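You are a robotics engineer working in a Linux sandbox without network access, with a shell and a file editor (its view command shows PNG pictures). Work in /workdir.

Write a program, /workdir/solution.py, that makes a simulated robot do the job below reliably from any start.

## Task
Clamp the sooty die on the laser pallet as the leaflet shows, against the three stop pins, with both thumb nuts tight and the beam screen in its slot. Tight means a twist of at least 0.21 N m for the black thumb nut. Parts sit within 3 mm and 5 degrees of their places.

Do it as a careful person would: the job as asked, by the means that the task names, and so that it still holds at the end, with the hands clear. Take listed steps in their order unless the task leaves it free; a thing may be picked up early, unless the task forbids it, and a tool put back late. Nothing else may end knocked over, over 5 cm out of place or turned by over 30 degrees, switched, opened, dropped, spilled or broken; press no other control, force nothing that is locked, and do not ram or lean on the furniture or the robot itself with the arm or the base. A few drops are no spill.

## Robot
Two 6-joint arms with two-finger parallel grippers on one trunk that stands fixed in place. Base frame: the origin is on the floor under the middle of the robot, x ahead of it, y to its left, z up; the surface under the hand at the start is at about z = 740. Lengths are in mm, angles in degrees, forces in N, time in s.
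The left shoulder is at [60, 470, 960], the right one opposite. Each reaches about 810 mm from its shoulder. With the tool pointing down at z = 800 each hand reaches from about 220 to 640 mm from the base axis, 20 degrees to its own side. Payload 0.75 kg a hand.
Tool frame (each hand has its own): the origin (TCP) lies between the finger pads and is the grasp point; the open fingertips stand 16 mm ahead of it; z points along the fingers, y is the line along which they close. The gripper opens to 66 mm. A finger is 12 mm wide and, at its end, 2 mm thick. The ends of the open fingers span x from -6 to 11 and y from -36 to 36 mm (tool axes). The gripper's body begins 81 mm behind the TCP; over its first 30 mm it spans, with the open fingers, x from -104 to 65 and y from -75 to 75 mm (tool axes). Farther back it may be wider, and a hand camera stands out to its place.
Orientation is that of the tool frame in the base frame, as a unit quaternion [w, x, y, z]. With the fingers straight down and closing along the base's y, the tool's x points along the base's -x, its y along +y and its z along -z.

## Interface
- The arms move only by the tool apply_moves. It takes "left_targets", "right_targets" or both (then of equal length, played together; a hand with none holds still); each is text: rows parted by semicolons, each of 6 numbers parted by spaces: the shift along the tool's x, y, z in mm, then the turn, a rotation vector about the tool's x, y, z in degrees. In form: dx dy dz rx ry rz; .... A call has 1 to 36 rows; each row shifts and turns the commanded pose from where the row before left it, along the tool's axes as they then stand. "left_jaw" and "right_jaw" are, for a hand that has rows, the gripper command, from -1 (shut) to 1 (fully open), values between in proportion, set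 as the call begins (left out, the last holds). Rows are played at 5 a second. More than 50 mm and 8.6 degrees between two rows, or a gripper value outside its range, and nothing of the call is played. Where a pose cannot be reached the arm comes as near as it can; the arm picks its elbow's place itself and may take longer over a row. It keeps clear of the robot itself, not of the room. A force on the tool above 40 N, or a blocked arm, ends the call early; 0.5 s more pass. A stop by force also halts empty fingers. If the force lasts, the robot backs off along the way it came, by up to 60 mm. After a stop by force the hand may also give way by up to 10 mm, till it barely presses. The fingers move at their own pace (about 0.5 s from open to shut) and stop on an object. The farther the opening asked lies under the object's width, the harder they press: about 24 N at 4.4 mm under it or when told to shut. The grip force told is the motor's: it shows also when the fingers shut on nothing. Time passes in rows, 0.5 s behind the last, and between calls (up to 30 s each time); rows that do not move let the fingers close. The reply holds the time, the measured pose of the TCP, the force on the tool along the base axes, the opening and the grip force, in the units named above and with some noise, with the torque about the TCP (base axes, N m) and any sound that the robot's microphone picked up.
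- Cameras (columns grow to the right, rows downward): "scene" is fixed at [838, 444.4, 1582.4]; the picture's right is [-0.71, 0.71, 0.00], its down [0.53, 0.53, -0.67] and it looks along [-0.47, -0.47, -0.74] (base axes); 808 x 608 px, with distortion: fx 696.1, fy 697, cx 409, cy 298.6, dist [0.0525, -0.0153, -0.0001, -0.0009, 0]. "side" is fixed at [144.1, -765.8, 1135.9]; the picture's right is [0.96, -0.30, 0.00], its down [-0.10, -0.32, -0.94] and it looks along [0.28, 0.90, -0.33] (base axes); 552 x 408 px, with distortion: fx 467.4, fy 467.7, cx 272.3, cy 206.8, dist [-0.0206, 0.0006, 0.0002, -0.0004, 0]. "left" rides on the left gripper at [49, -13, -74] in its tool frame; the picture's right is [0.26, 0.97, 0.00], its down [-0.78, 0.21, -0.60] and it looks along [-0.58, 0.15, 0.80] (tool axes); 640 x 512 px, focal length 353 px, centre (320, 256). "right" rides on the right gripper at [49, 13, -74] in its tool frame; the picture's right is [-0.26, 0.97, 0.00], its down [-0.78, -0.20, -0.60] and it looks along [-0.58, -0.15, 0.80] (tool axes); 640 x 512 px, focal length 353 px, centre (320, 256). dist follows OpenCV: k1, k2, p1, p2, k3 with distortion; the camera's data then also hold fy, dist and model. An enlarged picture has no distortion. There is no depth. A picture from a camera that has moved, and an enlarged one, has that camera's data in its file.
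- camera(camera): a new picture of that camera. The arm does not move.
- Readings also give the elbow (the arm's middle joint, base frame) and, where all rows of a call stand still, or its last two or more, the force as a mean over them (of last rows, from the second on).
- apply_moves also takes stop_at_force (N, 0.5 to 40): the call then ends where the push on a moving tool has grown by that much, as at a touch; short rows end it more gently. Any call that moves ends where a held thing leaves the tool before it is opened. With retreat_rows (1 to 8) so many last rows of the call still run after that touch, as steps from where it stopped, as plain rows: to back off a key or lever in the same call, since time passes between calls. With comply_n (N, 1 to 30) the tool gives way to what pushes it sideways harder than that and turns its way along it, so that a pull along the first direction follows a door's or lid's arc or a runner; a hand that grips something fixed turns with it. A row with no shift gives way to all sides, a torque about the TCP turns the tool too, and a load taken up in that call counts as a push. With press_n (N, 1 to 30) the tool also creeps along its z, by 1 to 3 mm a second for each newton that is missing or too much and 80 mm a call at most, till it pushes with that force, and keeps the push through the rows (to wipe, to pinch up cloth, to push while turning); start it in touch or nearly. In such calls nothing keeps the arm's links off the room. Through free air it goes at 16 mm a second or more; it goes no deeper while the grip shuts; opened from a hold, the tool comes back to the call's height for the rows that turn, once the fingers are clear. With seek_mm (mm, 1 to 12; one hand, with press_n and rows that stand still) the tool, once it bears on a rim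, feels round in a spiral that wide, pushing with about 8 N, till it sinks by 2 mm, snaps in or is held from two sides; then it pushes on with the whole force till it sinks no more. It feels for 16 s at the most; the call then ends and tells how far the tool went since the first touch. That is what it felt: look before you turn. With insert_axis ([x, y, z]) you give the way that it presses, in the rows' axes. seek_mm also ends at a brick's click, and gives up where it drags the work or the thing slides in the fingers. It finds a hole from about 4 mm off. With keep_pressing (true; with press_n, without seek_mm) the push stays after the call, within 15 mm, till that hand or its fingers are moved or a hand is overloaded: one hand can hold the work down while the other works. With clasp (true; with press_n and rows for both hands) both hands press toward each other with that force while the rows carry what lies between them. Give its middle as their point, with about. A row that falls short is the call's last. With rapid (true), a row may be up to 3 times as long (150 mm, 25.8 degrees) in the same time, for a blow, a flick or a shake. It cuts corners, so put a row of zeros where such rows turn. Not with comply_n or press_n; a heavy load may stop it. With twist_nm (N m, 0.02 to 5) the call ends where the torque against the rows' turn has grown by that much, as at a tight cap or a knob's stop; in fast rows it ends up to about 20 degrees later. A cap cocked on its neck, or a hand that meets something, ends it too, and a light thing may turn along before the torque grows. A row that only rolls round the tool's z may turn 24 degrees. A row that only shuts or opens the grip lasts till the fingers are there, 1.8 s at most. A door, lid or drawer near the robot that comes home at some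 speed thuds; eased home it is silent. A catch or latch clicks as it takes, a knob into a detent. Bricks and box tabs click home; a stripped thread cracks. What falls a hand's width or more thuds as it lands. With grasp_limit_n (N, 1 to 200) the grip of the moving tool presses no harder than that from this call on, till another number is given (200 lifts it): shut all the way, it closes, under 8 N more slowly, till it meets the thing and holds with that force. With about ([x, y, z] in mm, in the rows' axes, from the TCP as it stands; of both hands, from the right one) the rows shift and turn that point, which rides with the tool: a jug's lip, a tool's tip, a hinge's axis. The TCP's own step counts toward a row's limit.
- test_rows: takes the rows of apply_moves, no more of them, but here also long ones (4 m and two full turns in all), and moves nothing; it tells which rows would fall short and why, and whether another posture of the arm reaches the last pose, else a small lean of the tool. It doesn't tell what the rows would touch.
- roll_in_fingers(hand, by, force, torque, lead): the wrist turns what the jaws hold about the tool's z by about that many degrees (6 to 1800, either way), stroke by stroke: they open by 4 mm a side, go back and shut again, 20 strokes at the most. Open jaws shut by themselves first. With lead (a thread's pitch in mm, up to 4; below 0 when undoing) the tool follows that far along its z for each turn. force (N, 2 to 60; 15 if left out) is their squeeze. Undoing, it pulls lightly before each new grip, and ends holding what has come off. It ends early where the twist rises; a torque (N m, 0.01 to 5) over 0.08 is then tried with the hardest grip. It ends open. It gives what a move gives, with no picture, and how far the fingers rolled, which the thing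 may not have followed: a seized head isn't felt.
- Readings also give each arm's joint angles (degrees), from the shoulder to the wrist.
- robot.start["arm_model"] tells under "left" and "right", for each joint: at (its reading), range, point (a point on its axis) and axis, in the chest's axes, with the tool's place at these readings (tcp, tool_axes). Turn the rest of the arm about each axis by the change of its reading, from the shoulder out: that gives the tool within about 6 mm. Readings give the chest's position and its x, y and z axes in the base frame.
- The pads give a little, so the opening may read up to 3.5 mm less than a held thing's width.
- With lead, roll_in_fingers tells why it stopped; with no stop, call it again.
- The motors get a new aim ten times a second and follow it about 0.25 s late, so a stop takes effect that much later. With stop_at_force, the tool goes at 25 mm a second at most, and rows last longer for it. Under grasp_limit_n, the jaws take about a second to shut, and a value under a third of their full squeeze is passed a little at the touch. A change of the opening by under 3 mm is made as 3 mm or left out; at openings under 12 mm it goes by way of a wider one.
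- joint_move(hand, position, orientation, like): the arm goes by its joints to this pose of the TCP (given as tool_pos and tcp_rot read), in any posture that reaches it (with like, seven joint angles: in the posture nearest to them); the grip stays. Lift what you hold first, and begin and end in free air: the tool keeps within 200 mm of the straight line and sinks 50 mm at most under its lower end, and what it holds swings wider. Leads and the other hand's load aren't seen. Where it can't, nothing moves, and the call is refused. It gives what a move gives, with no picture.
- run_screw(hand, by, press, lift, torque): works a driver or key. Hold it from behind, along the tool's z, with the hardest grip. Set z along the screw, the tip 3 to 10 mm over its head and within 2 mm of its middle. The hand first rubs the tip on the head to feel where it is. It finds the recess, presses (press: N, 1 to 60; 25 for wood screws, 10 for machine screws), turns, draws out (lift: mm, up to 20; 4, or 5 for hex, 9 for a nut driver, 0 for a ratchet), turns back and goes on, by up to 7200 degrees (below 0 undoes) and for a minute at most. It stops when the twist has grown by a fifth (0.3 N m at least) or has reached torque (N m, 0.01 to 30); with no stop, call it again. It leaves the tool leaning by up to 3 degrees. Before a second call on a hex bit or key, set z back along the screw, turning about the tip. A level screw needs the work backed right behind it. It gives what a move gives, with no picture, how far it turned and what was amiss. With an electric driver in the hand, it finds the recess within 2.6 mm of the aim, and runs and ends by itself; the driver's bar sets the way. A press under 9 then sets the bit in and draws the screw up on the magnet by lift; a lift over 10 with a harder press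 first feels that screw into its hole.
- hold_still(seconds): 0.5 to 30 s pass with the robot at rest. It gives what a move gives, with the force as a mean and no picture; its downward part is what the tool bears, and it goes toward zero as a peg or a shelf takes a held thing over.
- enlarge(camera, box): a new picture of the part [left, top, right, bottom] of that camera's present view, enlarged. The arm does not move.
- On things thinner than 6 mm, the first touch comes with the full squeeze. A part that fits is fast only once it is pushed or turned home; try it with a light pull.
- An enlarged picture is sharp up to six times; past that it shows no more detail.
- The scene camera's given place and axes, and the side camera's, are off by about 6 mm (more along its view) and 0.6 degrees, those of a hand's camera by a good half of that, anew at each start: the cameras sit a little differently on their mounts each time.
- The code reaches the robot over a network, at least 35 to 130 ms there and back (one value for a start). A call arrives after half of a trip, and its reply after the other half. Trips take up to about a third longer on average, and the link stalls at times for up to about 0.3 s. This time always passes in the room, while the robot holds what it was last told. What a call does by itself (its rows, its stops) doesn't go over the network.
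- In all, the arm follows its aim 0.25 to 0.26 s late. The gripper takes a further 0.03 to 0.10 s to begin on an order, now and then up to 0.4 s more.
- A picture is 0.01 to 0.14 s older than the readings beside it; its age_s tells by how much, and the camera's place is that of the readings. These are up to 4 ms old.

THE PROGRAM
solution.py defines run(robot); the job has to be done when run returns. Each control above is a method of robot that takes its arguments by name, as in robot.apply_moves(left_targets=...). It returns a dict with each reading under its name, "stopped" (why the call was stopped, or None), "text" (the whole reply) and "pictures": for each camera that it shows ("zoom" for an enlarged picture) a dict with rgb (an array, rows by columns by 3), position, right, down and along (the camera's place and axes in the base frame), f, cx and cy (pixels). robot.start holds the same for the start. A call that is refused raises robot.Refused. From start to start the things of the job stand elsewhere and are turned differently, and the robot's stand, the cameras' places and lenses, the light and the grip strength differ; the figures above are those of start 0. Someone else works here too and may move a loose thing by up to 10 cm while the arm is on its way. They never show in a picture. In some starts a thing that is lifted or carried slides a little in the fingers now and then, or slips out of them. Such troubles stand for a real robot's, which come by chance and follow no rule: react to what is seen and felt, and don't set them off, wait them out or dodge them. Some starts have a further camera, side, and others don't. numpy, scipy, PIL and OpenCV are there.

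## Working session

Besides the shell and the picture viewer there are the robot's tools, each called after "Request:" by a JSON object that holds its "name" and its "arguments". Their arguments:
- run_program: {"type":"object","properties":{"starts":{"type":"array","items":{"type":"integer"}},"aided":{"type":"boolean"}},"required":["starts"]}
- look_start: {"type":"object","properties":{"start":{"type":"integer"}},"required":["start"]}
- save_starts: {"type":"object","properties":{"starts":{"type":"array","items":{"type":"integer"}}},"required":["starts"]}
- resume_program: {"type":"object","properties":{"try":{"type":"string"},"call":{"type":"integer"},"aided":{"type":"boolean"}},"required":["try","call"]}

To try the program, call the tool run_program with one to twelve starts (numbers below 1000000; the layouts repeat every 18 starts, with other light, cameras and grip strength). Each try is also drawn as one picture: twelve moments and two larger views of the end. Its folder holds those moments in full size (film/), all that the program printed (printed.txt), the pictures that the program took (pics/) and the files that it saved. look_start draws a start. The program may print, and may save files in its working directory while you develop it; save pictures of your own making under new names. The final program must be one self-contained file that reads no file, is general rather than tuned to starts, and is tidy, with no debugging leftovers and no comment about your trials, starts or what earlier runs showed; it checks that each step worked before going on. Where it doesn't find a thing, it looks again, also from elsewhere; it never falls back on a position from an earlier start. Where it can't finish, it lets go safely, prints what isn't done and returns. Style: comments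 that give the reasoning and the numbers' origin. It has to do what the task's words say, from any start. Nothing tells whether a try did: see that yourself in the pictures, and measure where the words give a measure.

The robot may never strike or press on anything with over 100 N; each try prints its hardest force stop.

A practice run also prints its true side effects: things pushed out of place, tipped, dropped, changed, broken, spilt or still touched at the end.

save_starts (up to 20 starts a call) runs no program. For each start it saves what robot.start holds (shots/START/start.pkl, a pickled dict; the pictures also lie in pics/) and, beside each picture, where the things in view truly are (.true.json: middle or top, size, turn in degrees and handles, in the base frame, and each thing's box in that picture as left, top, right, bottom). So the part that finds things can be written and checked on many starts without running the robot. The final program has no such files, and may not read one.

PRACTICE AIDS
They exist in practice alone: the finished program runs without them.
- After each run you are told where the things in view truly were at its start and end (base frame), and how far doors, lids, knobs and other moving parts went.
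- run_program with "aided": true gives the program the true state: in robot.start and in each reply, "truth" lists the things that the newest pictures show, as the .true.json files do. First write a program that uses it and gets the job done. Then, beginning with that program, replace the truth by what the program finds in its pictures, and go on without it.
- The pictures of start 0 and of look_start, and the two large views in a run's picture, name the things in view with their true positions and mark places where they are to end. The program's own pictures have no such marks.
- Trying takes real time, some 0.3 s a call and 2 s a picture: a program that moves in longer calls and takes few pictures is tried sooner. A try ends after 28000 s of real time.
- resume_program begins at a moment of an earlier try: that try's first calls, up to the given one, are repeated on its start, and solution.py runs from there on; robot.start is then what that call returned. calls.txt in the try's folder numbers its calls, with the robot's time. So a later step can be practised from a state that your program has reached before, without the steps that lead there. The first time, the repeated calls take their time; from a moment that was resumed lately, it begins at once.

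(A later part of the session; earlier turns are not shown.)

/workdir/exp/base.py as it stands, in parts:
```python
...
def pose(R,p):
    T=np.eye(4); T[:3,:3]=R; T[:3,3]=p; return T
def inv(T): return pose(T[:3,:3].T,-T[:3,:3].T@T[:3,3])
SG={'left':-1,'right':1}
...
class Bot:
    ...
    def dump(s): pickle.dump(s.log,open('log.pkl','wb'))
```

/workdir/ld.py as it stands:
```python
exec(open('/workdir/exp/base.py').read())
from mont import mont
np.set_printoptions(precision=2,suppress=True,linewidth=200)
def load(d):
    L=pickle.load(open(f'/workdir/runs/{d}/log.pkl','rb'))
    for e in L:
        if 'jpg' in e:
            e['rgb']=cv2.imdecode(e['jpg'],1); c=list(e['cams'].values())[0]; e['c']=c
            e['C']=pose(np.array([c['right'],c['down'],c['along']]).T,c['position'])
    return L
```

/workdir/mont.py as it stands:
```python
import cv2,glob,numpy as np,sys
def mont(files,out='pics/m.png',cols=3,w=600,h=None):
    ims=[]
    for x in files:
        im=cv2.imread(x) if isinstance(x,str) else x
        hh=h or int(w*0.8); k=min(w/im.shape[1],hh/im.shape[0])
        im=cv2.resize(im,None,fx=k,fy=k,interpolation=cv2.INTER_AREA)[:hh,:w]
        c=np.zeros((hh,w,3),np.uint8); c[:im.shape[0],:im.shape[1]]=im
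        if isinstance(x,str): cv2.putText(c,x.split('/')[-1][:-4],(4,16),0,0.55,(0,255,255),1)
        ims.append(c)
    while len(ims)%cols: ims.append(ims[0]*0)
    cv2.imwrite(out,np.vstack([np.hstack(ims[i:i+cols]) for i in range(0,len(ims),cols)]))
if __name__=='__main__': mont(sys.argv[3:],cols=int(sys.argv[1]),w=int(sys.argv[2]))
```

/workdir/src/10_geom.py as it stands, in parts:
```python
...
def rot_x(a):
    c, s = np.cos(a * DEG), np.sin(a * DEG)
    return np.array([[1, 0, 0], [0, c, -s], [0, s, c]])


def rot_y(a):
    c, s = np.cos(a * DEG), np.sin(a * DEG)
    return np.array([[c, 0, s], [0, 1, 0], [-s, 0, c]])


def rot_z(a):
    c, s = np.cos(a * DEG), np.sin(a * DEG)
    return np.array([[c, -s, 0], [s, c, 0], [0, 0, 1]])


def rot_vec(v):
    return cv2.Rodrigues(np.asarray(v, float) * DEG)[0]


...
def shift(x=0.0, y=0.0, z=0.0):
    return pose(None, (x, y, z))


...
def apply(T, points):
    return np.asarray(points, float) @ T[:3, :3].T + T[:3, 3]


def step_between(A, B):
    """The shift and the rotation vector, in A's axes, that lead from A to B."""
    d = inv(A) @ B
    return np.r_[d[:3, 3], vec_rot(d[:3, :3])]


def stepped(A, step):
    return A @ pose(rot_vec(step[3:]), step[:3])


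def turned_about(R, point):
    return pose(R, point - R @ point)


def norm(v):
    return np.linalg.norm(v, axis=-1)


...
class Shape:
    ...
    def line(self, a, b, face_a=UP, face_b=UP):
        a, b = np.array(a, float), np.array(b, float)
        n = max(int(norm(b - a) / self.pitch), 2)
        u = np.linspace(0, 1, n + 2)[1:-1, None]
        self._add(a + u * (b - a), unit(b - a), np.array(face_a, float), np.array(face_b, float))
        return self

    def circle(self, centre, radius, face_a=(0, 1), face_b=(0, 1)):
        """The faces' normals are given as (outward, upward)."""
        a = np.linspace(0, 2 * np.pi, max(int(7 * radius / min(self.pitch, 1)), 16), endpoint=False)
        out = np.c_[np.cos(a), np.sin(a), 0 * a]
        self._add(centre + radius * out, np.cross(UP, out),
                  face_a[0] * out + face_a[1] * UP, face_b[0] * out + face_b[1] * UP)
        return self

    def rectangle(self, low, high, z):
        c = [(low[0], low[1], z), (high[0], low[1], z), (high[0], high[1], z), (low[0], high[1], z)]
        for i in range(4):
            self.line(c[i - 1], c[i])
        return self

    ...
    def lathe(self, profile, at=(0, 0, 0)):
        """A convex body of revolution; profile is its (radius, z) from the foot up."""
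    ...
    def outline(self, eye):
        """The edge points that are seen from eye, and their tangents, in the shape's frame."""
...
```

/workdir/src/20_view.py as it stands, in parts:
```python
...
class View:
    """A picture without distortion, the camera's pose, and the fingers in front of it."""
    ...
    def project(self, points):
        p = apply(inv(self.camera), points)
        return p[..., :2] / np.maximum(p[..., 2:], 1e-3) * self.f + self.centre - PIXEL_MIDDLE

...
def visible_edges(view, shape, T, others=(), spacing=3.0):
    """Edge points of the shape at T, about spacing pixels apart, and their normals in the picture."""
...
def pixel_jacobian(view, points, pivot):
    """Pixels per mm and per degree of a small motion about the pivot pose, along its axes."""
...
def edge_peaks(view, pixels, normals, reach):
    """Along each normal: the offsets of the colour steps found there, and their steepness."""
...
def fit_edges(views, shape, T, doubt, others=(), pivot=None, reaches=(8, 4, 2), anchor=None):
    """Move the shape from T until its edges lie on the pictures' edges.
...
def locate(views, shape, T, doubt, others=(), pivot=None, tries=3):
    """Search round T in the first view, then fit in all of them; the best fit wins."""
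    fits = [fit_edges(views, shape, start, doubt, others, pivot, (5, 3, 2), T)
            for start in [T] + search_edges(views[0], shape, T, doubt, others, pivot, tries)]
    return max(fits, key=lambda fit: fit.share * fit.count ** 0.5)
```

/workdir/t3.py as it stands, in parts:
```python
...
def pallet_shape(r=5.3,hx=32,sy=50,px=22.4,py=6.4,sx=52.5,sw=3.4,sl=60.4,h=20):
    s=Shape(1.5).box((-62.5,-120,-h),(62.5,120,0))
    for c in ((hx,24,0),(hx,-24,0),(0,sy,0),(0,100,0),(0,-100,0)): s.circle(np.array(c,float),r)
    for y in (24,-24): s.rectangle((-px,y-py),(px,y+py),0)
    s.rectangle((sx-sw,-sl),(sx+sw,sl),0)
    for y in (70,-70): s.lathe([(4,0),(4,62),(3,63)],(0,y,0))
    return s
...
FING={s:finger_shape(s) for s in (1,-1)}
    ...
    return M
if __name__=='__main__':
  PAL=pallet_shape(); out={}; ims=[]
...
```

```bash
cd /workdir; cat > src/30_chain.py <<'E'
# ---------------------------------------------------------------------------
# An arm's joints: where the readings say the tool is, and where it truly is.
# ---------------------------------------------------------------------------

# Link lengths as robot.start["arm_model"] gives them: the upper arm is cranked.
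UPPER_ARM = np.array([59.55, 0.0, 300.0])
FOREARM, HAND = 300.0, 199.7
CRANK = np.arctan2(UPPER_ARM[0], UPPER_ARM[2]) / DEG


class Chain:
    """The six moving joints of one arm, and a Kalman filter for what their readings leave out.

    The filter's state is: the joints' offsets (6), the arm's stand (6), the hand's seat (6),
    the bending of shoulder and elbow (2), and a rest that holds only near the last view (6).
    """

    DOUBT = np.r_[[2.0] * 6, [8.0] * 3, [1.0] * 3, [1.5] * 3, [0.4] * 3, 0.5, 0.5, [0.4] * 3, [0.1] * 3]
    NEAR = 30.0     # degrees of joint travel over which the rest fades

    def __init__(self, sign):
        self.sign = sign        # 1 for the right arm, -1 for the left, whose joints count mirrored
        self.shoulder = np.array([60.0, -470.0 * sign, 960.0])
        self.base = np.eye(4)   # the robot's base in the world
        self.state = np.zeros(len(self.DOUBT))
        self.spread = np.diag(self.DOUBT ** 2)
        self.seen_at = np.zeros(6)

    def links(self, q):
        """The elbow, the wrist and the tool's pose, in the base frame."""
        waist = rot_z(self.sign * q[0])
        forearm = waist @ rot_y(q[1] + q[2])
        R = forearm @ rot_z(self.sign * q[3]) @ rot_y(q[4]) @ rot_z(self.sign * q[5])
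        elbow = self.shoulder + waist @ rot_y(q[1]) @ UPPER_ARM
        wrist = elbow + FOREARM * forearm[:, 2]
        return elbow, wrist, pose(R, wrist + HAND * R[:, 2])

    def forward(self, q):
        return self.links(q)[2]

    def inverse(self, T):
        """The joints, elbow up, for one pose or a stack of them; out of reach the elbow is straight."""
        w = T[..., :3, 3] - HAND * T[..., :3, 2] - self.shoulder
        upper = norm(UPPER_ARM)
        d = np.clip(norm(w), 60, upper + FOREARM - 0.01)
        waist = np.arctan2(w[..., 1], w[..., 0])
        lean = (np.arctan2(norm(w[..., :2]), w[..., 2])
                - np.arccos((upper ** 2 + d ** 2 - FOREARM ** 2) / (2 * upper * d)))
        bend = np.arccos((d ** 2 - upper ** 2 - FOREARM ** 2) / (2 * upper * FOREARM))
        forearm = Rotation.from_euler("ZY", np.stack([waist, lean + bend], -1)).as_matrix()
        M = np.swapaxes(forearm, -1, -2) @ T[..., :3, :3]
        q = np.stack([self.sign * waist, lean, bend, self.sign * np.arctan2(M[..., 1, 2], M[..., 0, 2]),
                      np.arccos(np.clip(M[..., 2, 2], -1, 1)),
                      self.sign * np.arctan2(M[..., 2, 1], -M[..., 2, 0])], -1)
        return q / DEG + np.array([0, -CRANK, CRANK, 0, 0, 0])

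    def levers(self, q):
        """How far out from the shoulder and from the elbow the hand's weight hangs, in forearms."""
        elbow = np.sin((q[1] + q[2]) * DEG)
        return np.array([np.sin((q[1] + CRANK) * DEG) + elbow, elbow])

    def _fading(self, q):
        return np.exp(-norm(q - self.seen_at) / self.NEAR)

    def _model(self, q, state):
        q = q + state[:6]
        q[1:3] += state[18:20] * self.levers(q)
        stand = turned_about(rot_vec(state[9:12]), self.shoulder)
        return stepped(self.base @ shift(*state[6:9]) @ stand @ self.forward(q), state[12:18] + state[20:])

    def true_pose(self, q):
        """The tool's pose in the world at these readings."""
        return self._model(q, self.state * np.r_[np.ones(20), np.full(6, self._fading(q))])

    def joints_for(self, T):
        """The readings at which the tool truly is at the world pose T."""
        q = self.inverse(inv(self.base) @ T)
        for _ in range(4):
            q = self.inverse(self.forward(q) @ inv(self.true_pose(q)) @ T)
        return q

    def _jacobian(self, q, state):
        T = self._model(q, state)
        return np.array([step_between(T, self._model(q, state + d)) * 100
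                         for d in np.eye(len(state)) / 100]).T

    def move_on(self, q):
        """Carry the filter to the readings q. Gives the doubt of the tool's pose there."""
        keep = np.r_[np.ones(20), np.full(6, self._fading(q))]
        self.state = self.state * keep
        self.spread = self.spread * np.outer(keep, keep) + np.diag((1 - keep ** 2) * self.DOUBT ** 2)
        self.seen_at = q
        J = self._jacobian(q, self.state)
        return np.sqrt(np.diag(J @ self.spread @ J.T))

    def learn(self, T, spread):
        """Take in that the tool was seen at T, with that covariance, where the filter now stands."""
        # The readings are rounded to 0.1 mm and about 0.05 degrees.
        spread = spread + np.diag([0.1] * 3 + [0.05] * 3) ** 2
        state = self.state
        for _ in range(3):
            J = self._jacobian(self.seen_at, state)
            gain = self.spread @ J.T @ np.linalg.inv(J @ self.spread @ J.T + spread)
            miss = step_between(self._model(self.seen_at, state), T)
            state = self.state + gain @ (miss + J @ (state - self.state))
        self.state, self.spread = state, self.spread - gain @ J @ self.spread
E
cat > dv.py <<'E'
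exec(open('/workdir/ld.py').read())
import glob,os
_rowf=row
for f in sorted(glob.glob('/workdir/src/*.py')): exec(open(f).read())
from scipy.spatial import cKDTree
exec(open('/workdir/dv2.py').read())
E
cat > dv2.py <<'E'
def mkview(e):
    p=dict(e['c']); p['rgb']=e['rgb']; return View(p)
def draw(view,items,others=(),k=1,im=None):
    if im is None: im=cv2.resize(view.rgb[:,:,::-1],None,fx=k,fy=k,interpolation=cv2.INTER_CUBIC).copy()
    for sh,T in items:
        pts,n=visible_edges(view,sh,T,others)
        if not len(pts): continue
        px=view.project(pts); o,_=edge_peaks(view,px,n,3); good=np.abs(o).min(1)<1
        for u,g in zip(px,good): cv2.circle(im,tuple(np.rint((u+.5)*k-.5).astype(int).tolist()),1 if k>1 else 0,(0,255,0) if g else (255,0,255),-1)
    return im
def bundle(factory,params,free,obs,iters=3,doubt=(3,3,3,2,2,2),reaches=(4,2,2),prior=1.0,R=3,gate=1.5):
    """obs: list of [views, T, others]; refines params and poses"""
    params=dict(params)
    for it in range(iters):
        sh=factory(**params); shs=[factory(**{**params,k:params[k]+0.02}) for k in free]
        H=np.eye(len(free))/prior**2; g=np.zeros(len(free)); rs=[]
        for o in obs:
            views,T,others=o[:3]; dbt=o[3] if len(o)>3 else doubt
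            f=fit_edges(views,sh,T,dbt,others,reaches=reaches); o[1]=T=f.pose; A=[];B=[];r=[]
            for v in views:
                pts,n=visible_edges(v,sh,T,others)
                if len(pts)<5: continue
                px=v.project(pts); off,st=edge_peaks(v,px,n,R); k=np.abs(off).argmin(1); off=off[np.arange(len(k)),k]; ok=np.abs(off)<gate
                pts,n,px,off=pts[ok],n[ok],px[ok],off[ok]
                if len(pts)<5: continue
                eye=apply(inv(T),v.camera[:3,3]); loc=apply(inv(T),pts); cols=[]
                for s2 in shs:
                    p2,_=s2.outline(eye); dd,j=cKDTree(p2).query(loc); cols.append(((v.project(apply(T,p2[j]))-px)*n).sum(1)/0.02*(dd<0.06))
                A.append(np.einsum('ni,nij->nj',n,pixel_jacobian(v,pts,T))); B.append(np.array(cols).T); r.append(off)
            if not A: continue
            A,B,r=np.vstack(A),np.vstack(B),np.concatenate(r); w=1/np.sqrt(1+(r/(gate/4))**2)/np.sqrt(8)/.5; rs.append(r)
            A,B,r=A*w[:,None],B*w[:,None],r*w; Hi=np.linalg.inv(A.T@A+np.diag(np.array(dbt,float)**-2))
            H+=B.T@B-B.T@A@Hi@A.T@B; g+=B.T@r-B.T@A@Hi@A.T@r
        d=np.linalg.solve(H,g)
        for k,x in zip(free,d): params[k]+=x
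        r=np.concatenate(rs)
    print('rms %.3f n %d'%(r.std(),len(r)),{k:round(float(params[k]),2) for k in free})
    print('sd',np.sqrt(np.diag(np.linalg.inv(H))).round(2))
    return params
MN={'left':pose(rot_vec([-31.06,-24.0,72.35]),[49,-13,-74]),'right':pose(rot_vec([-25.72,-33.28,100.83]),[49,13,-74])}
E
cat > t10.py <<'E'
exec(open('dv.py').read())
exec(open('t3.py').read().split("if __name__")[0].split("\n",1)[1])
MOUNT={('005_start11','left'):[47.71,-14.12,-77.52],('005_start11','right'):[48.61,9.67,-71.59],('005_start12','left'):[42.04,-13.59,-67.61],('005_start12','right'):[48.06,9.08,-80.27],('005_start7','left'):[46.64,-11.06,-72.49],('005_start7','right'):[55.48,15.27,-77.96]}
PAL=pallet_shape(r=5.2,hx=32.3,sy=50.3,px=22.4,py=6.45,sx=52,sw=3.3); out={}
for d,P in (('005_start11',(474,30)),('005_start12',(524,30)),('005_start7',(474,30))):
    L=load(d); ch={h:Chain(SG[h]) for h in SG}; res=[]
    for h in SG: ch[h].base=shift(-P[0],-P[1],-772)
    for e in L:
        if e.get('tag') in('pallet','part','partzoom'):
            h=e['cam']; v=mkview(e); c=ch[h]; q=c.inverse(v.stated@inv(MN[h])); M=pose(MN[h][:3,:3],MOUNT[d,h]); w=e['read'][h+'_gripper_width']
            v.fingers=[(FING[s],inv(M)@shift(0,s*w/2,0)) for s in (1,-1)]
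            if e['tag']=='pallet':
                t0=time.time(); dbt=c.move_on(q); T=c.true_pose(q); v.camera=T@M
                f=locate([v],PAL,np.eye(4),np.minimum(dbt,[8,8,8,2.5,2.5,2.5]),pivot=T) if dbt.max()>2 else fit_edges([v],PAL,np.eye(4),(3,3,3,1,1,1),pivot=T,reaches=(6,3,2))
                c.learn(inv(f.pose)@T,f.spread)
                if d=='005_start11': print(h,'%.2f %d %.2fs'%(f.share,f.count,time.time()-t0),'pred err',step_between(T,inv(f.pose)@T),'doubt',dbt,'sd',np.sqrt(np.diag(f.spread)))
            v.camera=c.true_pose(q)@M; res.append((e['tag'],h,v,e.get('thing')))
    for h in SG: print(ch[h].state)
    for r in res: r[2].smooth=None; r[2]._slopes={}
    out[d]=res
pickle.dump(out,open('views.pkl','wb'))
E
python t10.py
```

```text
left 0.99 790 0.92s pred err [ 4.93  6.31  0.45  0.74  2.35 -3.87] doubt [20.71 22.97 22.51  1.95  3.71  3.28] sd [0.24 0.24 0.19 0.1  0.1  0.06]
left 0.90 754 0.78s pred err [ 1.92 -0.78 -0.74 -0.31  0.2   0.14] doubt [2.61 2.49 1.51 0.56 0.59 0.32] sd [0.28 0.31 0.23 0.11 0.11 0.06]
left 0.93 607 0.65s pred err [ 1.91 -0.63  0.61  0.73  0.33  0.09] doubt [2.11 1.53 1.44 0.56 0.48 0.36] sd [0.2  0.22 0.34 0.08 0.08 0.09]
left 0.97 547 0.08s pred err [-0.3   1.49  0.24  0.34  0.16 -0.13] doubt [1.29 1.25 1.1  0.17 0.29 0.18] sd [0.65 0.83 0.72 0.18 0.15 0.11]
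left 0.94 610 0.09s pred err [-0.23  0.24  0.35 -0.04 -0.04  0.06] doubt [0.56 0.61 0.5  0.15 0.15 0.13] sd [0.35 0.4  0.32 0.14 0.14 0.09]
left 0.98 632 0.08s pred err [-0.3   0.16  0.82  0.04  0.16 -0.1 ] doubt [0.75 0.85 0.69 0.22 0.21 0.18] sd [0.73 0.69 0.52 0.16 0.19 0.09]
left 0.92 694 0.09s pred err [ 0.27  0.91 -0.42  0.13 -0.04  0.06] doubt [0.79 0.78 0.57 0.2  0.22 0.13] sd [0.41 0.45 0.21 0.13 0.12 0.06]
left 0.95 839 0.11s pred err [ 0.12  0.13  0.3   0.09 -0.15  0.05] doubt [0.57 0.54 0.43 0.15 0.15 0.11] sd [0.23 0.26 0.14 0.09 0.08 0.05]
left 0.98 676 0.09s pred err [-0.14  0.3  -0.07  0.09 -0.02 -0.1 ] doubt [0.72 0.62 0.71 0.15 0.15 0.13] sd [0.7  0.72 0.53 0.16 0.17 0.08]
left 0.88 595 0.09s pred err [-0.36  0.46  0.38  0.13  0.16  0.06] doubt [0.61 0.5  0.51 0.13 0.13 0.11] sd [0.44 0.49 0.33 0.14 0.13 0.08]
left 0.99 878 0.12s pred err [-0.21 -0.35  0.34 -0.14  0.02 -0.12] doubt [0.51 0.47 0.45 0.12 0.12 0.11] sd [0.26 0.25 0.21 0.1  0.1  0.07]
left 0.95 629 0.11s pred err [-0.04  0.3  -0.71  0.1   0.02 -0.02] doubt [0.49 0.52 0.48 0.13 0.13 0.12] sd [0.31 0.35 0.33 0.12 0.1  0.08]
left 0.90 597 0.10s pred err [-0.37  0.01 -0.53 -0.08 -0.1  -0.01] doubt [0.51 0.64 0.57 0.14 0.13 0.11] sd [0.33 0.45 0.45 0.12 0.1  0.09]
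left 0.93 551 0.10s pred err [ 0.46  0.05 -0.67 -0.   -0.07  0.06] doubt [0.57 0.6  0.46 0.15 0.15 0.12] sd [0.45 0.35 0.25 0.12 0.14 0.11]
left 0.92 619 0.10s pred err [-0.07 -0.   -0.6   0.04  0.08  0.02] doubt [0.45 0.53 0.46 0.12 0.12 0.11] sd [0.33 0.36 0.31 0.12 0.11 0.06]
left 0.93 694 0.12s pred err [-0.17  0.24 -0.05 -0.04  0.14  0.05] doubt [0.54 0.45 0.47 0.12 0.12 0.11] sd [0.36 0.41 0.26 0.13 0.12 0.07]
left 0.92 781 0.10s pred err [-0.23  0.26  0.2   0.05  0.04 -0.02] doubt [0.48 0.48 0.43 0.13 0.13 0.11] sd [0.32 0.37 0.23 0.11 0.12 0.07]
left 0.95 806 0.11s pred err [ 0.27 -0.28  0.11 -0.03 -0.12 -0.01] doubt [0.44 0.45 0.42 0.11 0.11 0.1 ] sd [0.49 0.55 0.27 0.14 0.13 0.07]
left 0.97 749 0.10s pred err [ 0.38  0.47  0.56  0.05 -0.12  0.05] doubt [0.48 0.47 0.44 0.12 0.12 0.11] sd [0.38 0.44 0.34 0.11 0.12 0.1 ]
left 0.93 809 0.10s pred err [ 0.06 -0.27  0.1  -0.1  -0.09  0.01] doubt [0.42 0.42 0.41 0.11 0.11 0.1 ] sd [0.36 0.3  0.24 0.1  0.12 0.07]
left 0.96 636 0.10s pred err [ 0.12  0.1  -0.16 -0.   -0.03  0.04] doubt [0.41 0.41 0.41 0.1  0.11 0.1 ] sd [0.41 0.41 0.27 0.16 0.17 0.09]
left 0.88 659 0.13s pred err [ 0.22 -0.1  -0.13 -0.02  0.05  0.  ] doubt [0.39 0.4  0.38 0.1  0.11 0.1 ] sd [0.26 0.28 0.31 0.1  0.1  0.07]
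left 0.97 622 0.11s pred err [ 0.13  0.01 -0.38  0.03 -0.02 -0.03] doubt [0.42 0.43 0.41 0.11 0.11 0.1 ] sd [0.34 0.4  0.4  0.13 0.11 0.07]
left 0.98 809 0.13s pred err [-0.2  -0.09  0.27 -0.02 -0.06 -0.04] doubt [0.45 0.44 0.43 0.11 0.12 0.11] sd [0.27 0.27 0.24 0.1  0.1  0.07]
left 0.85 629 0.12s pred err [-0.19  0.04 -0.39  0.02  0.07  0.03] doubt [0.43 0.45 0.43 0.11 0.11 0.1 ] sd [0.19 0.24 0.22 0.11 0.09 0.06]
left 0.94 786 0.12s pred err [ 0.1  -0.47  0.44 -0.11 -0.13 -0.02] doubt [0.42 0.42 0.41 0.11 0.11 0.1 ] sd [0.28 0.33 0.29 0.11 0.1  0.06]
right 0.97 724 0.96s pred err [-0.96 -4.88 -2.63  1.59  1.5  -0.86] doubt [21.05 21.31 23.93  3.08  2.97  3.17] sd [0.42 0.42 0.33 0.11 0.12 0.08]
right 0.93 701 0.77s pred err [ 1.25 -1.64  1.07  0.2  -0.08  0.29] doubt [3.12 3.17 1.2  0.86 0.84 0.38] sd [0.4  0.45 0.27 0.11 0.11 0.08]
right 0.97 644 0.68s pred err [-0.5   1.07  1.22 -0.19 -0.09  0.02] doubt [1.89 2.14 2.25 0.36 0.3  0.3 ] sd [0.32 0.35 0.21 0.13 0.12 0.06]
right 0.99 648 0.10s pred err [ 0.56  0.8   1.06  0.11  0.08 -0.03] doubt [1.92 1.32 1.17 0.36 0.41 0.24] sd [0.8  0.52 0.45 0.13 0.2  0.1 ]
right 0.93 622 0.12s pred err [ 1.42 -0.42  0.39 -0.19 -0.08  0.01] doubt [0.88 0.62 0.62 0.16 0.17 0.13] sd [0.5  0.48 0.36 0.13 0.15 0.08]
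right 0.96 729 0.11s pred err [ 0.25  0.16 -0.41  0.17 -0.09  0.  ] doubt [0.55 0.52 0.47 0.15 0.14 0.12] sd [0.13 0.16 0.23 0.07 0.07 0.07]
right 0.97 778 0.12s pred err [ 0.67  0.02  0.18 -0.02 -0.2  -0.03] doubt [0.65 0.64 0.57 0.16 0.15 0.12] sd [0.39 0.45 0.3  0.11 0.12 0.07]
right 0.98 807 0.09s pred err [ 0.33  0.2   0.35 -0.01 -0.01 -0.06] doubt [0.65 0.72 0.49 0.18 0.19 0.13] sd [0.45 0.4  0.32 0.12 0.15 0.07]
right 0.93 772 0.12s pred err [ 0.15  0.17 -0.24  0.09 -0.1  -0.05] doubt [0.49 0.49 0.44 0.13 0.13 0.12] sd [0.33 0.29 0.21 0.09 0.1  0.07]
right 0.96 857 0.11s pred err [ 0.43 -0.39 -0.06 -0.12 -0.02 -0.05] doubt [0.55 0.77 0.59 0.14 0.14 0.12] sd [0.23 0.26 0.17 0.1  0.1  0.05]
right 0.99 824 0.14s pred err [ 0.13 -0.22  0.08 -0.   -0.09 -0.03] doubt [0.55 0.51 0.48 0.13 0.12 0.11] sd [0.46 0.41 0.29 0.11 0.12 0.08]
right 0.94 827 0.14s pred err [ 0.45  0.07 -0.02  0.1  -0.04 -0.04] doubt [0.51 0.5  0.45 0.13 0.13 0.13] sd [0.21 0.15 0.14 0.06 0.07 0.07]
right 0.98 932 0.14s pred err [-0.22  0.04  0.2   0.03 -0.04  0.02] doubt [0.45 0.44 0.44 0.11 0.12 0.11] sd [0.2  0.21 0.14 0.08 0.08 0.05]
right 0.90 582 0.08s pred err [-0.03  0.27 -0.31  0.04  0.04  0.  ] doubt [0.56 0.73 0.52 0.14 0.14 0.12] sd [0.26 0.39 0.45 0.12 0.09 0.09]
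right 0.97 525 0.08s pred err [-0.36 -0.23 -0.13 -0.12  0.09 -0.02] doubt [0.47 0.47 0.42 0.12 0.12 0.11] sd [0.55 0.65 0.31 0.2  0.17 0.1 ]
right 0.96 515 0.09s pred err [ 0.56  0.17 -0.3  -0.07  0.01 -0.03] doubt [0.48 0.55 0.46 0.12 0.12 0.11] sd [0.42 0.56 0.38 0.16 0.13 0.1 ]
right 0.93 679 0.10s pred err [-0.12 -0.02 -0.46  0.02 -0.01  0.02] doubt [0.48 0.46 0.45 0.12 0.12 0.11] sd [0.19 0.17 0.2  0.08 0.08 0.06]
right 0.90 708 0.10s pred err [-0.33  0.19  0.11  0.04  0.06  0.07] doubt [0.48 0.47 0.42 0.12 0.12 0.11] sd [0.35 0.35 0.21 0.1  0.12 0.07]
right 0.98 628 0.09s pred err [-0.27 -0.17  0.14 -0.02 -0.04  0.01] doubt [0.45 0.47 0.44 0.12 0.12 0.11] sd [0.57 0.43 0.27 0.15 0.2  0.09]
right 0.93 741 0.12s pred err [ 0.19 -0.   -0.31  0.01 -0.   -0.  ] doubt [0.41 0.38 0.37 0.11 0.1  0.1 ] sd [0.19 0.23 0.21 0.1  0.08 0.05]
right 0.91 678 0.10s pred err [ 0.35 -0.24 -0.1  -0.02 -0.15  0.04] doubt [0.47 0.47 0.42 0.12 0.12 0.11] sd [0.36 0.32 0.23 0.1  0.11 0.06]
right 0.89 589 0.11s pred err [ 0.32 -0.64  0.23 -0.2  -0.08  0.04] doubt [0.43 0.43 0.42 0.11 0.11 0.11] sd [0.4  0.39 0.47 0.11 0.12 0.1 ]
right 0.90 756 0.11s pred err [ 0.14  0.46 -0.06  0.09 -0.02  0.02] doubt [0.43 0.43 0.42 0.11 0.11 0.1 ] sd [0.27 0.23 0.15 0.08 0.1  0.06]
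right 0.96 608 0.11s pred err [ 0.39  0.12  0.07  0.03 -0.03  0.12] doubt [0.46 0.45 0.43 0.12 0.12 0.11] sd [0.26 0.25 0.36 0.08 0.09 0.1 ]
right 0.95 640 0.11s pred err [-0.1   0.07  0.12 -0.07 -0.05 -0.03] doubt [0.47 0.46 0.42 0.12 0.12 0.11] sd [0.64 0.54 0.26 0.16 0.2  0.09]
right 0.95 559 0.11s pred err [ 0.74  0.44  0.52  0.05 -0.18 -0.06] doubt [0.51 0.49 0.5  0.11 0.12 0.1 ] sd [0.66 0.64 0.66 0.14 0.15 0.12]
[-0.28 -0.62 -0.25  1.23  2.62  2.35  7.33  0.63 -0.43 -0.03  0.67  0.07  1.45 -0.17 -0.77 -0.07  0.02 -0.1   0.07 -0.09 -0.09 -0.19  0.16 -0.01 -0.04 -0.02]
[ 0.09  0.34 -0.5  -0.24 -2.   -0.53 -8.45 -1.91  0.83  0.09  0.22  0.09  1.39  0.03 -0.4   0.17 -0.02 -0.02 -0.06 -0.03  0.07  0.1   0.05 -0.01 -0.03  0.  ]
[ -0.03  -0.09  -0.37  -0.18  -2.1    0.92 -10.5   -0.54  -0.01   0.15   0.15   0.03   1.47  -0.24  -0.47   0.19  -0.08  -0.04   0.05  -0.18  -0.01  -0.06  -0.16   0.02   0.01   0.01]
[-0.43  0.49 -0.34  1.87 -0.98 -0.09 -4.73 -3.19 -0.04  0.19 -0.23 -0.05  0.82 -0.11 -0.75  0.04 -0.33 -0.01 -0.03 -0.05  0.09  0.22 -0.07  0.08  0.04  0.04]
[ 0.06  0.08 -0.41 -0.39 -0.65 -2.19 -3.55 -0.76  0.17  0.08  0.06 -0.03  1.57 -0.43 -0.25  0.1   0.1   0.09  0.02 -0.05 -0.06 -0.16 -0.06  0.02  0.01 -0.01]
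[ 0.3   0.21 -0.13 -1.44 -1.21  3.22 -4.47  1.93 -0.01 -0.03 -0.24  0.08  3.69  0.39 -2.73  0.04  0.21  0.14  0.01  0.07  0.07  0.05 -0.06  0.01 -0.   -0.02]
```

```bash
cd /workdir; cat > t11.py <<'E'
exec(open('dv.py').read())
V=pickle.load(open('views.pkl','rb'))
def ortho(v,z,x0,x1,y0,y1,k):
    xs=np.arange(x1,x0,-1/k); ys=np.arange(y1,y0,-1/k); P=np.dstack([*np.meshgrid(xs,ys,indexing='ij'),np.full((len(xs),len(ys)),z)])
    px=v.project(P).astype(np.float32); im=cv2.remap(v.rgb[:,:,::-1],px,None,cv2.INTER_LINEAR)
    for x in range(int(np.ceil(x0/50))*50,x1,50): cv2.line(im,(0,int((x1-x)*k)),(12,int((x1-x)*k)),(0,255,255)); cv2.putText(im,str(x),(14,int((x1-x)*k)+4),0,.4,(0,255,255))
    for y in range(int(np.ceil(y0/50))*50,y1,50): cv2.line(im,(int((y1-y)*k),0),(int((y1-y)*k),12),(0,255,255)); cv2.putText(im,str(y),(int((y1-y)*k)-10,24),0,.4,(0,255,255))
    return im
if __name__=='__main__':
  R=V['005_start11']; P=[r for r in R if r[0]=='part']
  mont([ortho(P[1][2],-12,-60,100,130,330,3),ortho(P[4][2],-12,-60,100,130,330,3),ortho(P[10][2],-8,-40,120,-330,-130,3),ortho(P[9][2],-12,-180,-20,-330,-130,3)],cols=2,w=600,h=480)
E
python t11.py
```

```text
(no output)
```

View /workdir/pics/m.png

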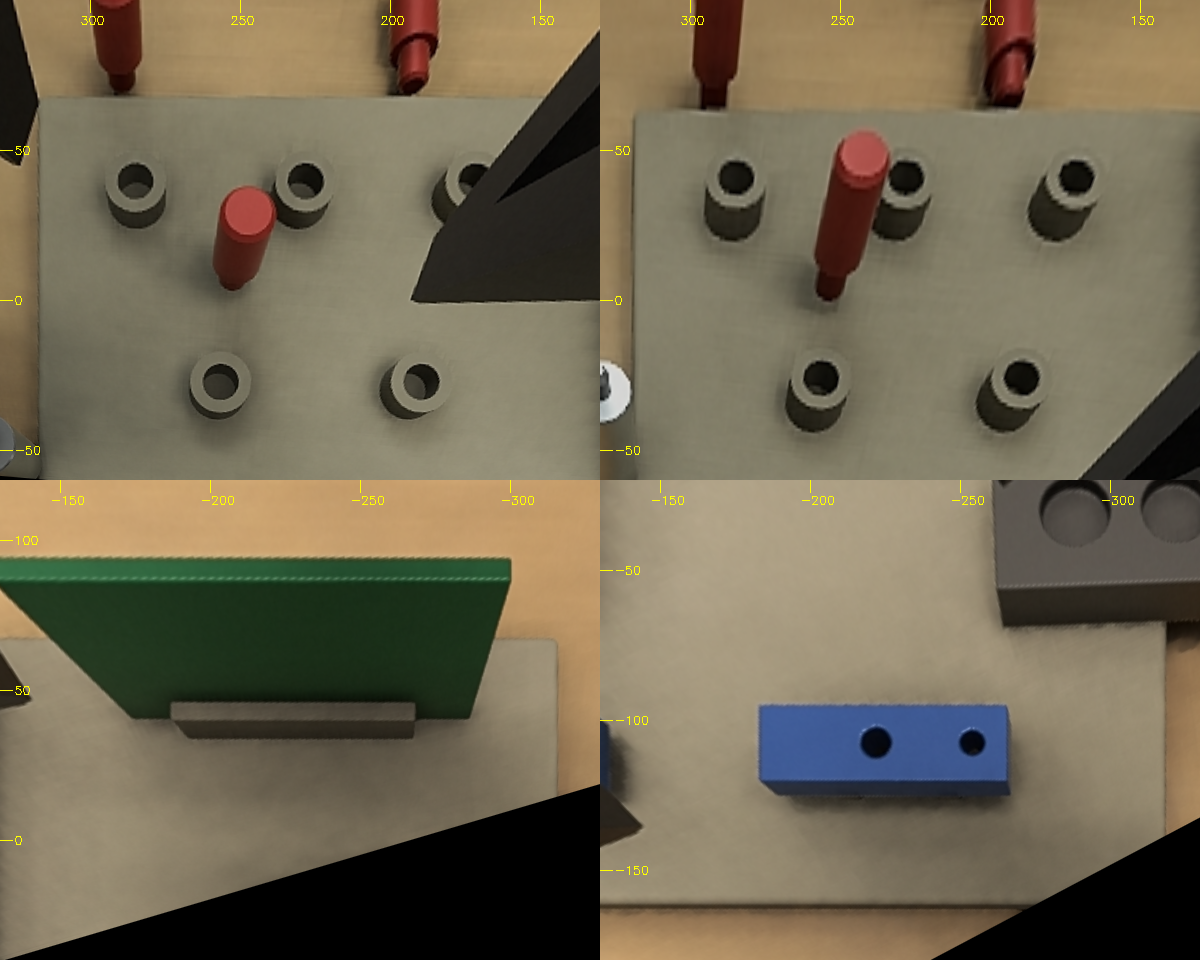

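```bash
cd /workdir; cat > t12.py <<'E'
exec(open('dv.py').read())
V=pickle.load(open('views.pkl','rb'))
for d in V:
    for r in V[d]: r[2].smooth=cv2.GaussianBlur(r[2].rgb.astype(np.float32),(0,0),0.7)
def fixture(r,hx,hy,sy,py_,px,py,sx,sw,sl,bx0,bx1,by,bz,rz,ro,ri,ax,ay,ad,cx,cy,cd,pw,pl,hz,hx0,hx1,hc,hl,st):
    s=Shape(1.5).box((-pw,-pl,-20),(pw,pl,0))
    for c in ((hx,hy,0),(hx,-hy,0),(0,sy,0),(0,py_,0),(0,-py_,0)): s.circle(np.array(c,float),r)
    for y in (24,-24): s.rectangle((-px,y-py),(px,y+py),0)
    s.rectangle((sx-sw,-sl),(sx+sw,sl),0)
    for y in (70,-70): s.lathe([(4,0),(4,st-1),(3,st)],(0,y,0))
    s.rectangle((bx0,-by),(bx1,by),bz)
    for x,y in [(ax,ay+k*ad) for k in(-1,0,1)]+[(cx,cy+k*cd) for k in(-.5,.5)]:
        s.lathe([(ro,-20),(ro,rz)],(x,y,0)); s.circle(np.array((x,y,rz)),ri)
    s.box((hx0,hc-hl,-20),(hx1,hc+hl,hz))
    return s
p=dict(r=5.2,hx=32.3,hy=24,sy=50.3,py_=100,px=22.4,py=6.45,sx=52,sw=3.3,sl=60.4,bx0=-159.5,bx1=75.5,by=320,bz=-20.5,rz=-10,ro=10,ri=6,ax=38,ay=228,ad=55,cx=-28,cy=223,cd=65,pw=62.5,pl=120,hz=-4,hx0=38.5,hx1=44.5,hc=-228,hl=40,st=63.4)
obs=[[[r[2]],np.eye(4),()] for d in V for i,r in enumerate(V[d]) if r[0]=='part' or (r[0]=='pallet' and i%3==0)]
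free=[k for k in p if k not in('pw','pl','bz')]
p=bundle(fixture,p,free,obs,iters=2,reaches=(6,4,3),R=5,gate=4,prior=2,doubt=(1,1,1,.3,.3,.3))
p=bundle(fixture,p,free,obs,iters=3,doubt=(1,1,1,.3,.3,.3))
sh=fixture(**p); P=[o for o in obs if o[0][0] in [r[2] for r in V['005_start11'] if r[0]=='part']]
mont([draw(P[i][0][0],[(sh,P[i][1])]) for i in (1,4,10,9,6,11)],cols=3,w=640)
E
python t12.py
```

```text
rms 0.665 n 79332 {'r': 5.19, 'hx': 32.3, 'hy': 24.0, 'sy': 50.35, 'py_': 100.03, 'px': 22.49, 'py': 6.62, 'sx': 51.95, 'sw': 3.21, 'sl': 60.42, 'bx0': -159.13, 'bx1': 74.62, 'by': 319.88, 'rz': -10.04, 'ro': 9.89, 'ri': 5.72, 'ax': 38.06, 'ay': 228.63, 'ad': 55.62, 'cx': -27.9, 'cy': 223.83, 'cd': 65.64, 'hz': -4.74, 'hx0': 38.38, 'hx1': 44.26, 'hc': -228.48, 'hl': 40.12, 'st': 63.29}
sd [0.01 0.04 0.03 0.04 0.03 0.03 0.02 0.02 0.02 0.08 0.03 0.03 0.07 0.04 0.01 0.02 0.04 0.05 0.03 0.04 0.05 0.05 0.07 0.05 0.07 0.09 0.08 0.04]
rms 0.396 n 76157 {'r': 5.16, 'hx': 32.32, 'hy': 24.01, 'sy': 50.36, 'py_': 100.04, 'px': 22.47, 'py': 6.64, 'sx': 51.97, 'sw': 3.16, 'sl': 60.41, 'bx0': -159.01, 'bx1': 74.49, 'by': 319.5, 'rz': -10.06, 'ro': 9.94, 'ri': 5.74, 'ax': 38.13, 'ay': 228.96, 'ad': 55.87, 'cx': -27.86, 'cy': 224.1, 'cd': 65.9, 'hz': -4.92, 'hx0': 38.39, 'hx1': 44.34, 'hc': -228.39, 'hl': 40.01, 'st': 63.4}
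sd [0.02 0.04 0.04 0.05 0.04 0.04 0.02 0.03 0.02 0.08 0.04 0.03 0.08 0.04 0.01 0.02 0.04 0.05 0.03 0.04 0.05 0.06 0.08 0.06 0.08 0.1  0.09 0.05]
```

View /workdir/pics/m.png

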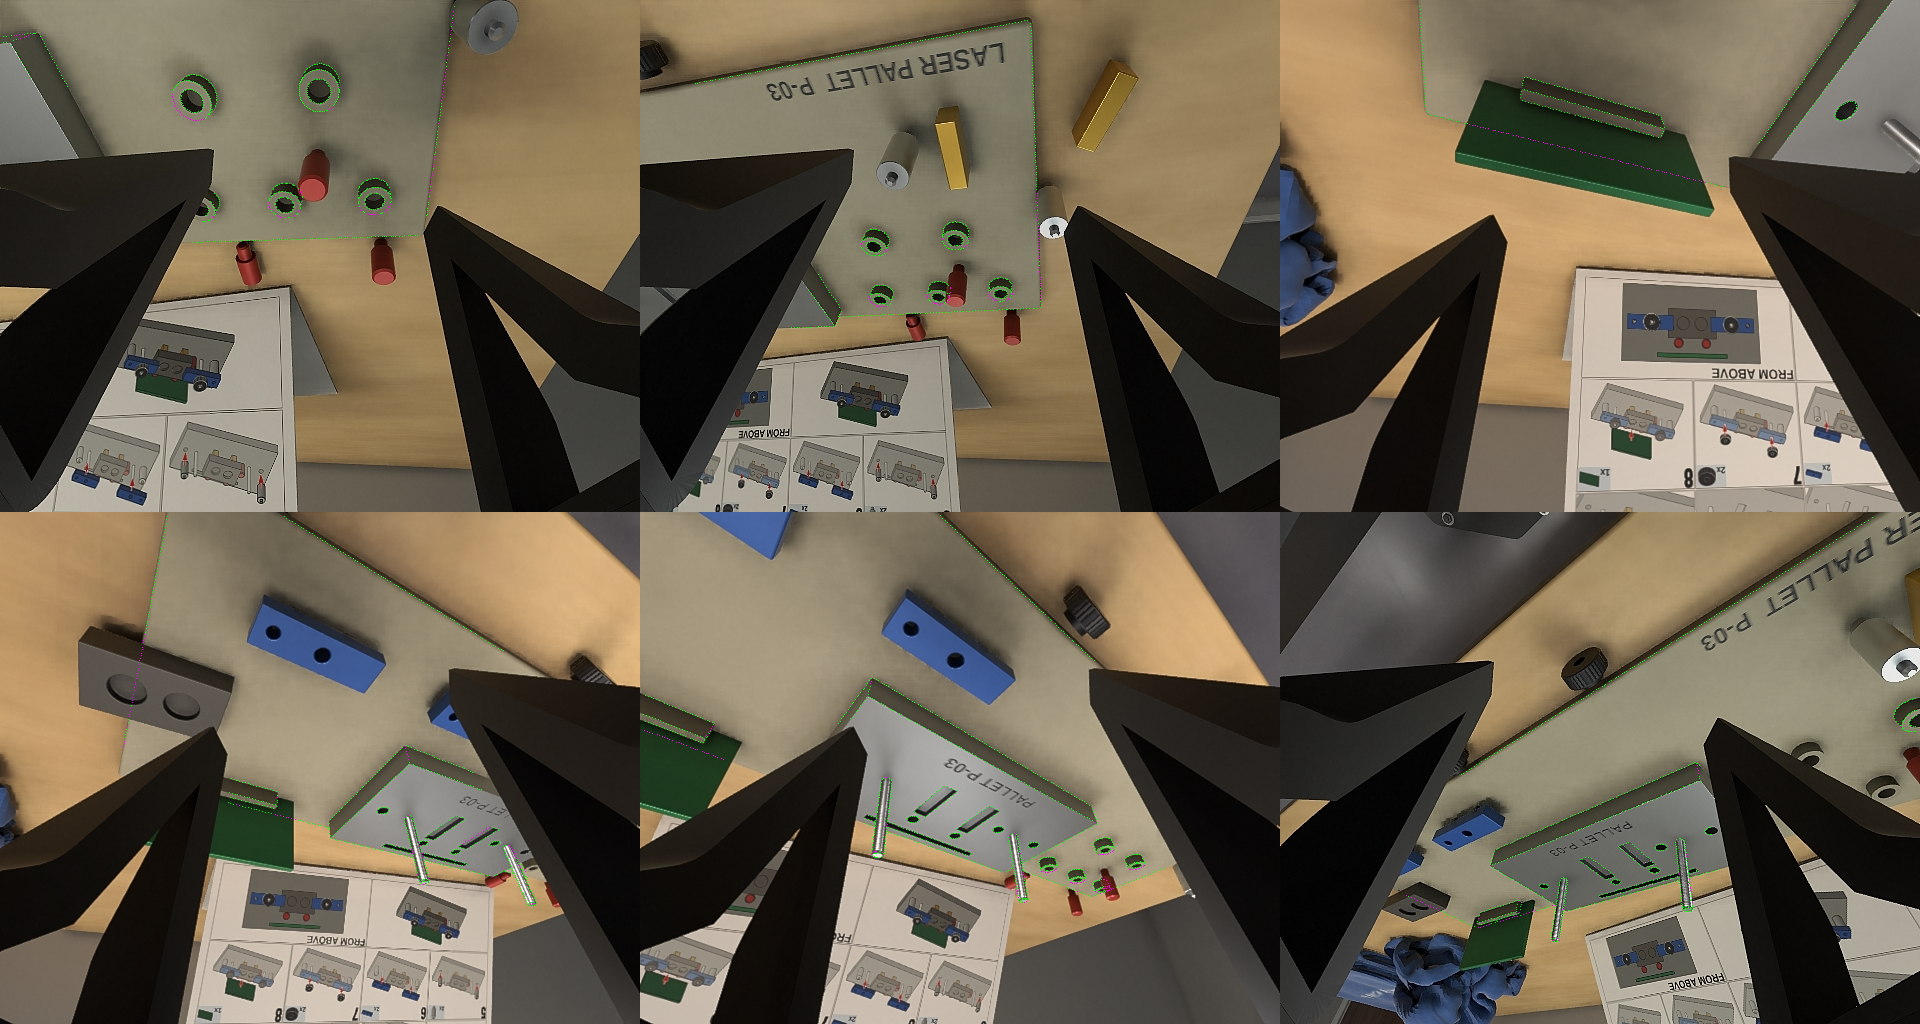

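```bash
cd /workdir; cat > t13.py <<'E'
exec(open('dv.py').read())
V=pickle.load(open('views.pkl','rb'))
for d in V:
    for r in V[d]: r[2].smooth=cv2.GaussianBlur(r[2].rgb.astype(np.float32),(0,0),0.7)
PP={'005_start11':(474,30),'005_start12':(524,30),'005_start7':(474,30)}
def pin(R,H,r,h,c1,c2,c3,c4): return Shape(.5).lathe([(r-c1,0),(r,c2),(r,h)]).lathe([(R,h),(R,H-c4),(R-c3,H)])
def post(R,H,r,h,c1,c2,b,pr,pc,pd,c3): return Shape(.5).lathe([(r-c1,0),(r,c2),(r,h)]).lathe([(R,h),(R,b-c3),(R-c3,b)]).lathe([(pr,b),(pr,H-pd),(pr-pc,H)])
def bar(a,b,H,ro): return Shape(.7).box((-a,-b,0),(a,b,H),ro)
def die(a,b,H,r,c): return Shape(1).box((-a,-b,0),(a,b,H)).circle(np.array((c,0,H)),r).circle(np.array((-c,0,H)),r)
def strap(a,b,H,r1,c1,r2,c2): return Shape(1).box((-a,-b,0),(a,b,H)).circle(np.array((c1,0,H)),r1).circle(np.array((c2,0,H)),r2)
def nut(R,H,r,h,ri,c): return Shape(.5).lathe([(r,0),(r,h)]).lathe([(R-c,h),(R,h+c),(R,H-c),(R-c,H)]).circle(np.array((0,0,H)),ri).circle(np.zeros(3),ri,(0,-1),(0,-1))
K={'stop p':(pin,dict(R=8,H=38,r=5,h=12,c1=1.5,c2=1.5,c3=1.5,c4=1.5),['R','r','h','c1','c2','c3','c4']),
'heel p':(post,dict(R=9,H=53,r=5,h=12,c1=1.5,c2=1.5,b=46,pr=3,pc=1.5,pd=2,c3=.4),['r','h','b','pr','pc','pd','c3']),
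'rest b':(bar,dict(a=6,b=22,H=21,ro=0),['a','H']),
'sooty ':(die,dict(a=42,b=24,H=18,r=11.5,c=16),['b','H','r','c']),
'strap ':(strap,dict(a=39,b=12,H=12,r1=5,c1=-3,r2=4.3,c2=27),['b','H','r1','c1','r2','c2']),
'black ':(nut,dict(R=14.3,H=15,r=9,h=4,ri=4,c=.7),['R','r','h','ri','c']),
'beam s':(bar,dict(a=60,b=3,H=70,ro=0),['b','H'])}
ims=[]
for k,(fac,p,free) in K.items():
    obs=[]; sh=fac(**p)
    for d in V:
        for r in V[d]:
            if r[0]=='partzoom' and r[3]['name'][:6]==k:
                t=r[3]; c=np.array(t['centre'])-[*PP[d],772]; best=None
                if t['tilt'] in(0,180): Rs=[rot_z(t['yaw'])@rot_x(t['tilt'])]
                elif t['tilt']==90: Rs=[rot_z(a)@rot_y(90) for a in range(0,360,30)]
                else: continue
                for R in Rs:
                    T=pose(R,c)@shift(0,0,-p['H']/2); f=locate([r[2]],sh,T,(1.5,1.5,1.5)+((1,1,1) if len(Rs)==1 else (4,4,10)),pivot=shift(*c),tries=1)
                    if best is None or f.share>best.share: best=f
                obs.append([[r[2]],best.pose,(),(1,1,1,.3,.3,.5) if len(Rs)==1 else (1,1,1,2,2,2)])
    print(k,len(obs))
    p=bundle(fac,p,free,obs,iters=2,reaches=(8,4),R=7,gate=6)
    p=bundle(fac,p,free,obs,iters=3)
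    for o in obs[:3]+obs[-1:]: ims.append(draw(o[0][0],[(fac(**p),o[1])]))
mont(ims,cols=6,w=330)
E
python t13.py
```

```text
stop p 9
rms 0.682 n 3100 {'R': 7.98, 'r': 5.03, 'h': 12.04, 'c1': 1.32, 'c2': 1.41, 'c3': 1.47, 'c4': 1.54}
sd [0.01 0.02 0.03 0.05 0.04 0.02 0.02]
rms 0.317 n 2958 {'R': 7.97, 'r': 5.04, 'h': 12.04, 'c1': 1.37, 'c2': 1.43, 'c3': 1.48, 'c4': 1.54}
sd [0.01 0.02 0.04 0.05 0.05 0.01 0.02]
heel p 6
rms 0.631 n 2993 {'r': 5.08, 'h': 12.03, 'b': 45.95, 'pr': 3.0, 'pc': 1.57, 'pd': 1.64, 'c3': 0.37}
sd [0.06 0.05 0.04 0.01 0.04 0.05 0.01]
rms 0.385 n 2876 {'r': 5.08, 'h': 12.05, 'b': 45.96, 'pr': 3.0, 'pc': 1.57, 'pd': 1.62, 'c3': 0.38}
sd [0.07 0.13 0.04 0.02 0.02 0.05 0.01]
rest b 5
rms 1.655 n 1423 {'a': 5.92, 'H': 20.79}
sd [0.01 0.09]
rms 0.429 n 1219 {'a': 5.93, 'H': 20.9}
sd [0.01 0.1 ]
sooty  3
rms 0.581 n 1650 {'b': 23.82, 'H': 17.81, 'r': 11.43, 'c': 16.03}
sd [0.03 0.1  0.02 0.02]
rms 0.442 n 1612 {'b': 23.81, 'H': 17.74, 'r': 11.42, 'c': 16.0}
sd [0.03 0.11 0.03 0.03]
strap  6
rms 0.703 n 2384 {'b': 11.93, 'H': 12.05, 'r1': 4.99, 'c1': -2.33, 'r2': 4.16, 'c2': 27.7}
sd [0.02 0.07 0.02 0.04 0.08 0.05]
rms 0.351 n 2302 {'b': 11.91, 'H': 12.12, 'r1': 4.97, 'c1': -2.3, 'r2': 4.08, 'c2': 27.79}
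sd [0.02 0.07 0.03 0.05 0.1  0.05]
black  6
rms 1.389 n 3259 {'R': 14.31, 'r': 8.66, 'h': 3.91, 'ri': 4.18, 'c': 0.62}
sd [0.03 0.03 0.03 0.02 0.01]
rms 0.599 n 2645 {'R': 14.31, 'r': 8.63, 'h': 3.82, 'ri': 4.2, 'c': 0.6}
sd [0.02 0.03 0.03 0.03 0.01]
beam s 3
rms 0.313 n 1618 {'b': 2.62, 'H': 70.73}
sd [0.01 0.22]
rms 0.191 n 1585 {'b': 2.61, 'H': 70.98}
sd [0.01 0.23]
```

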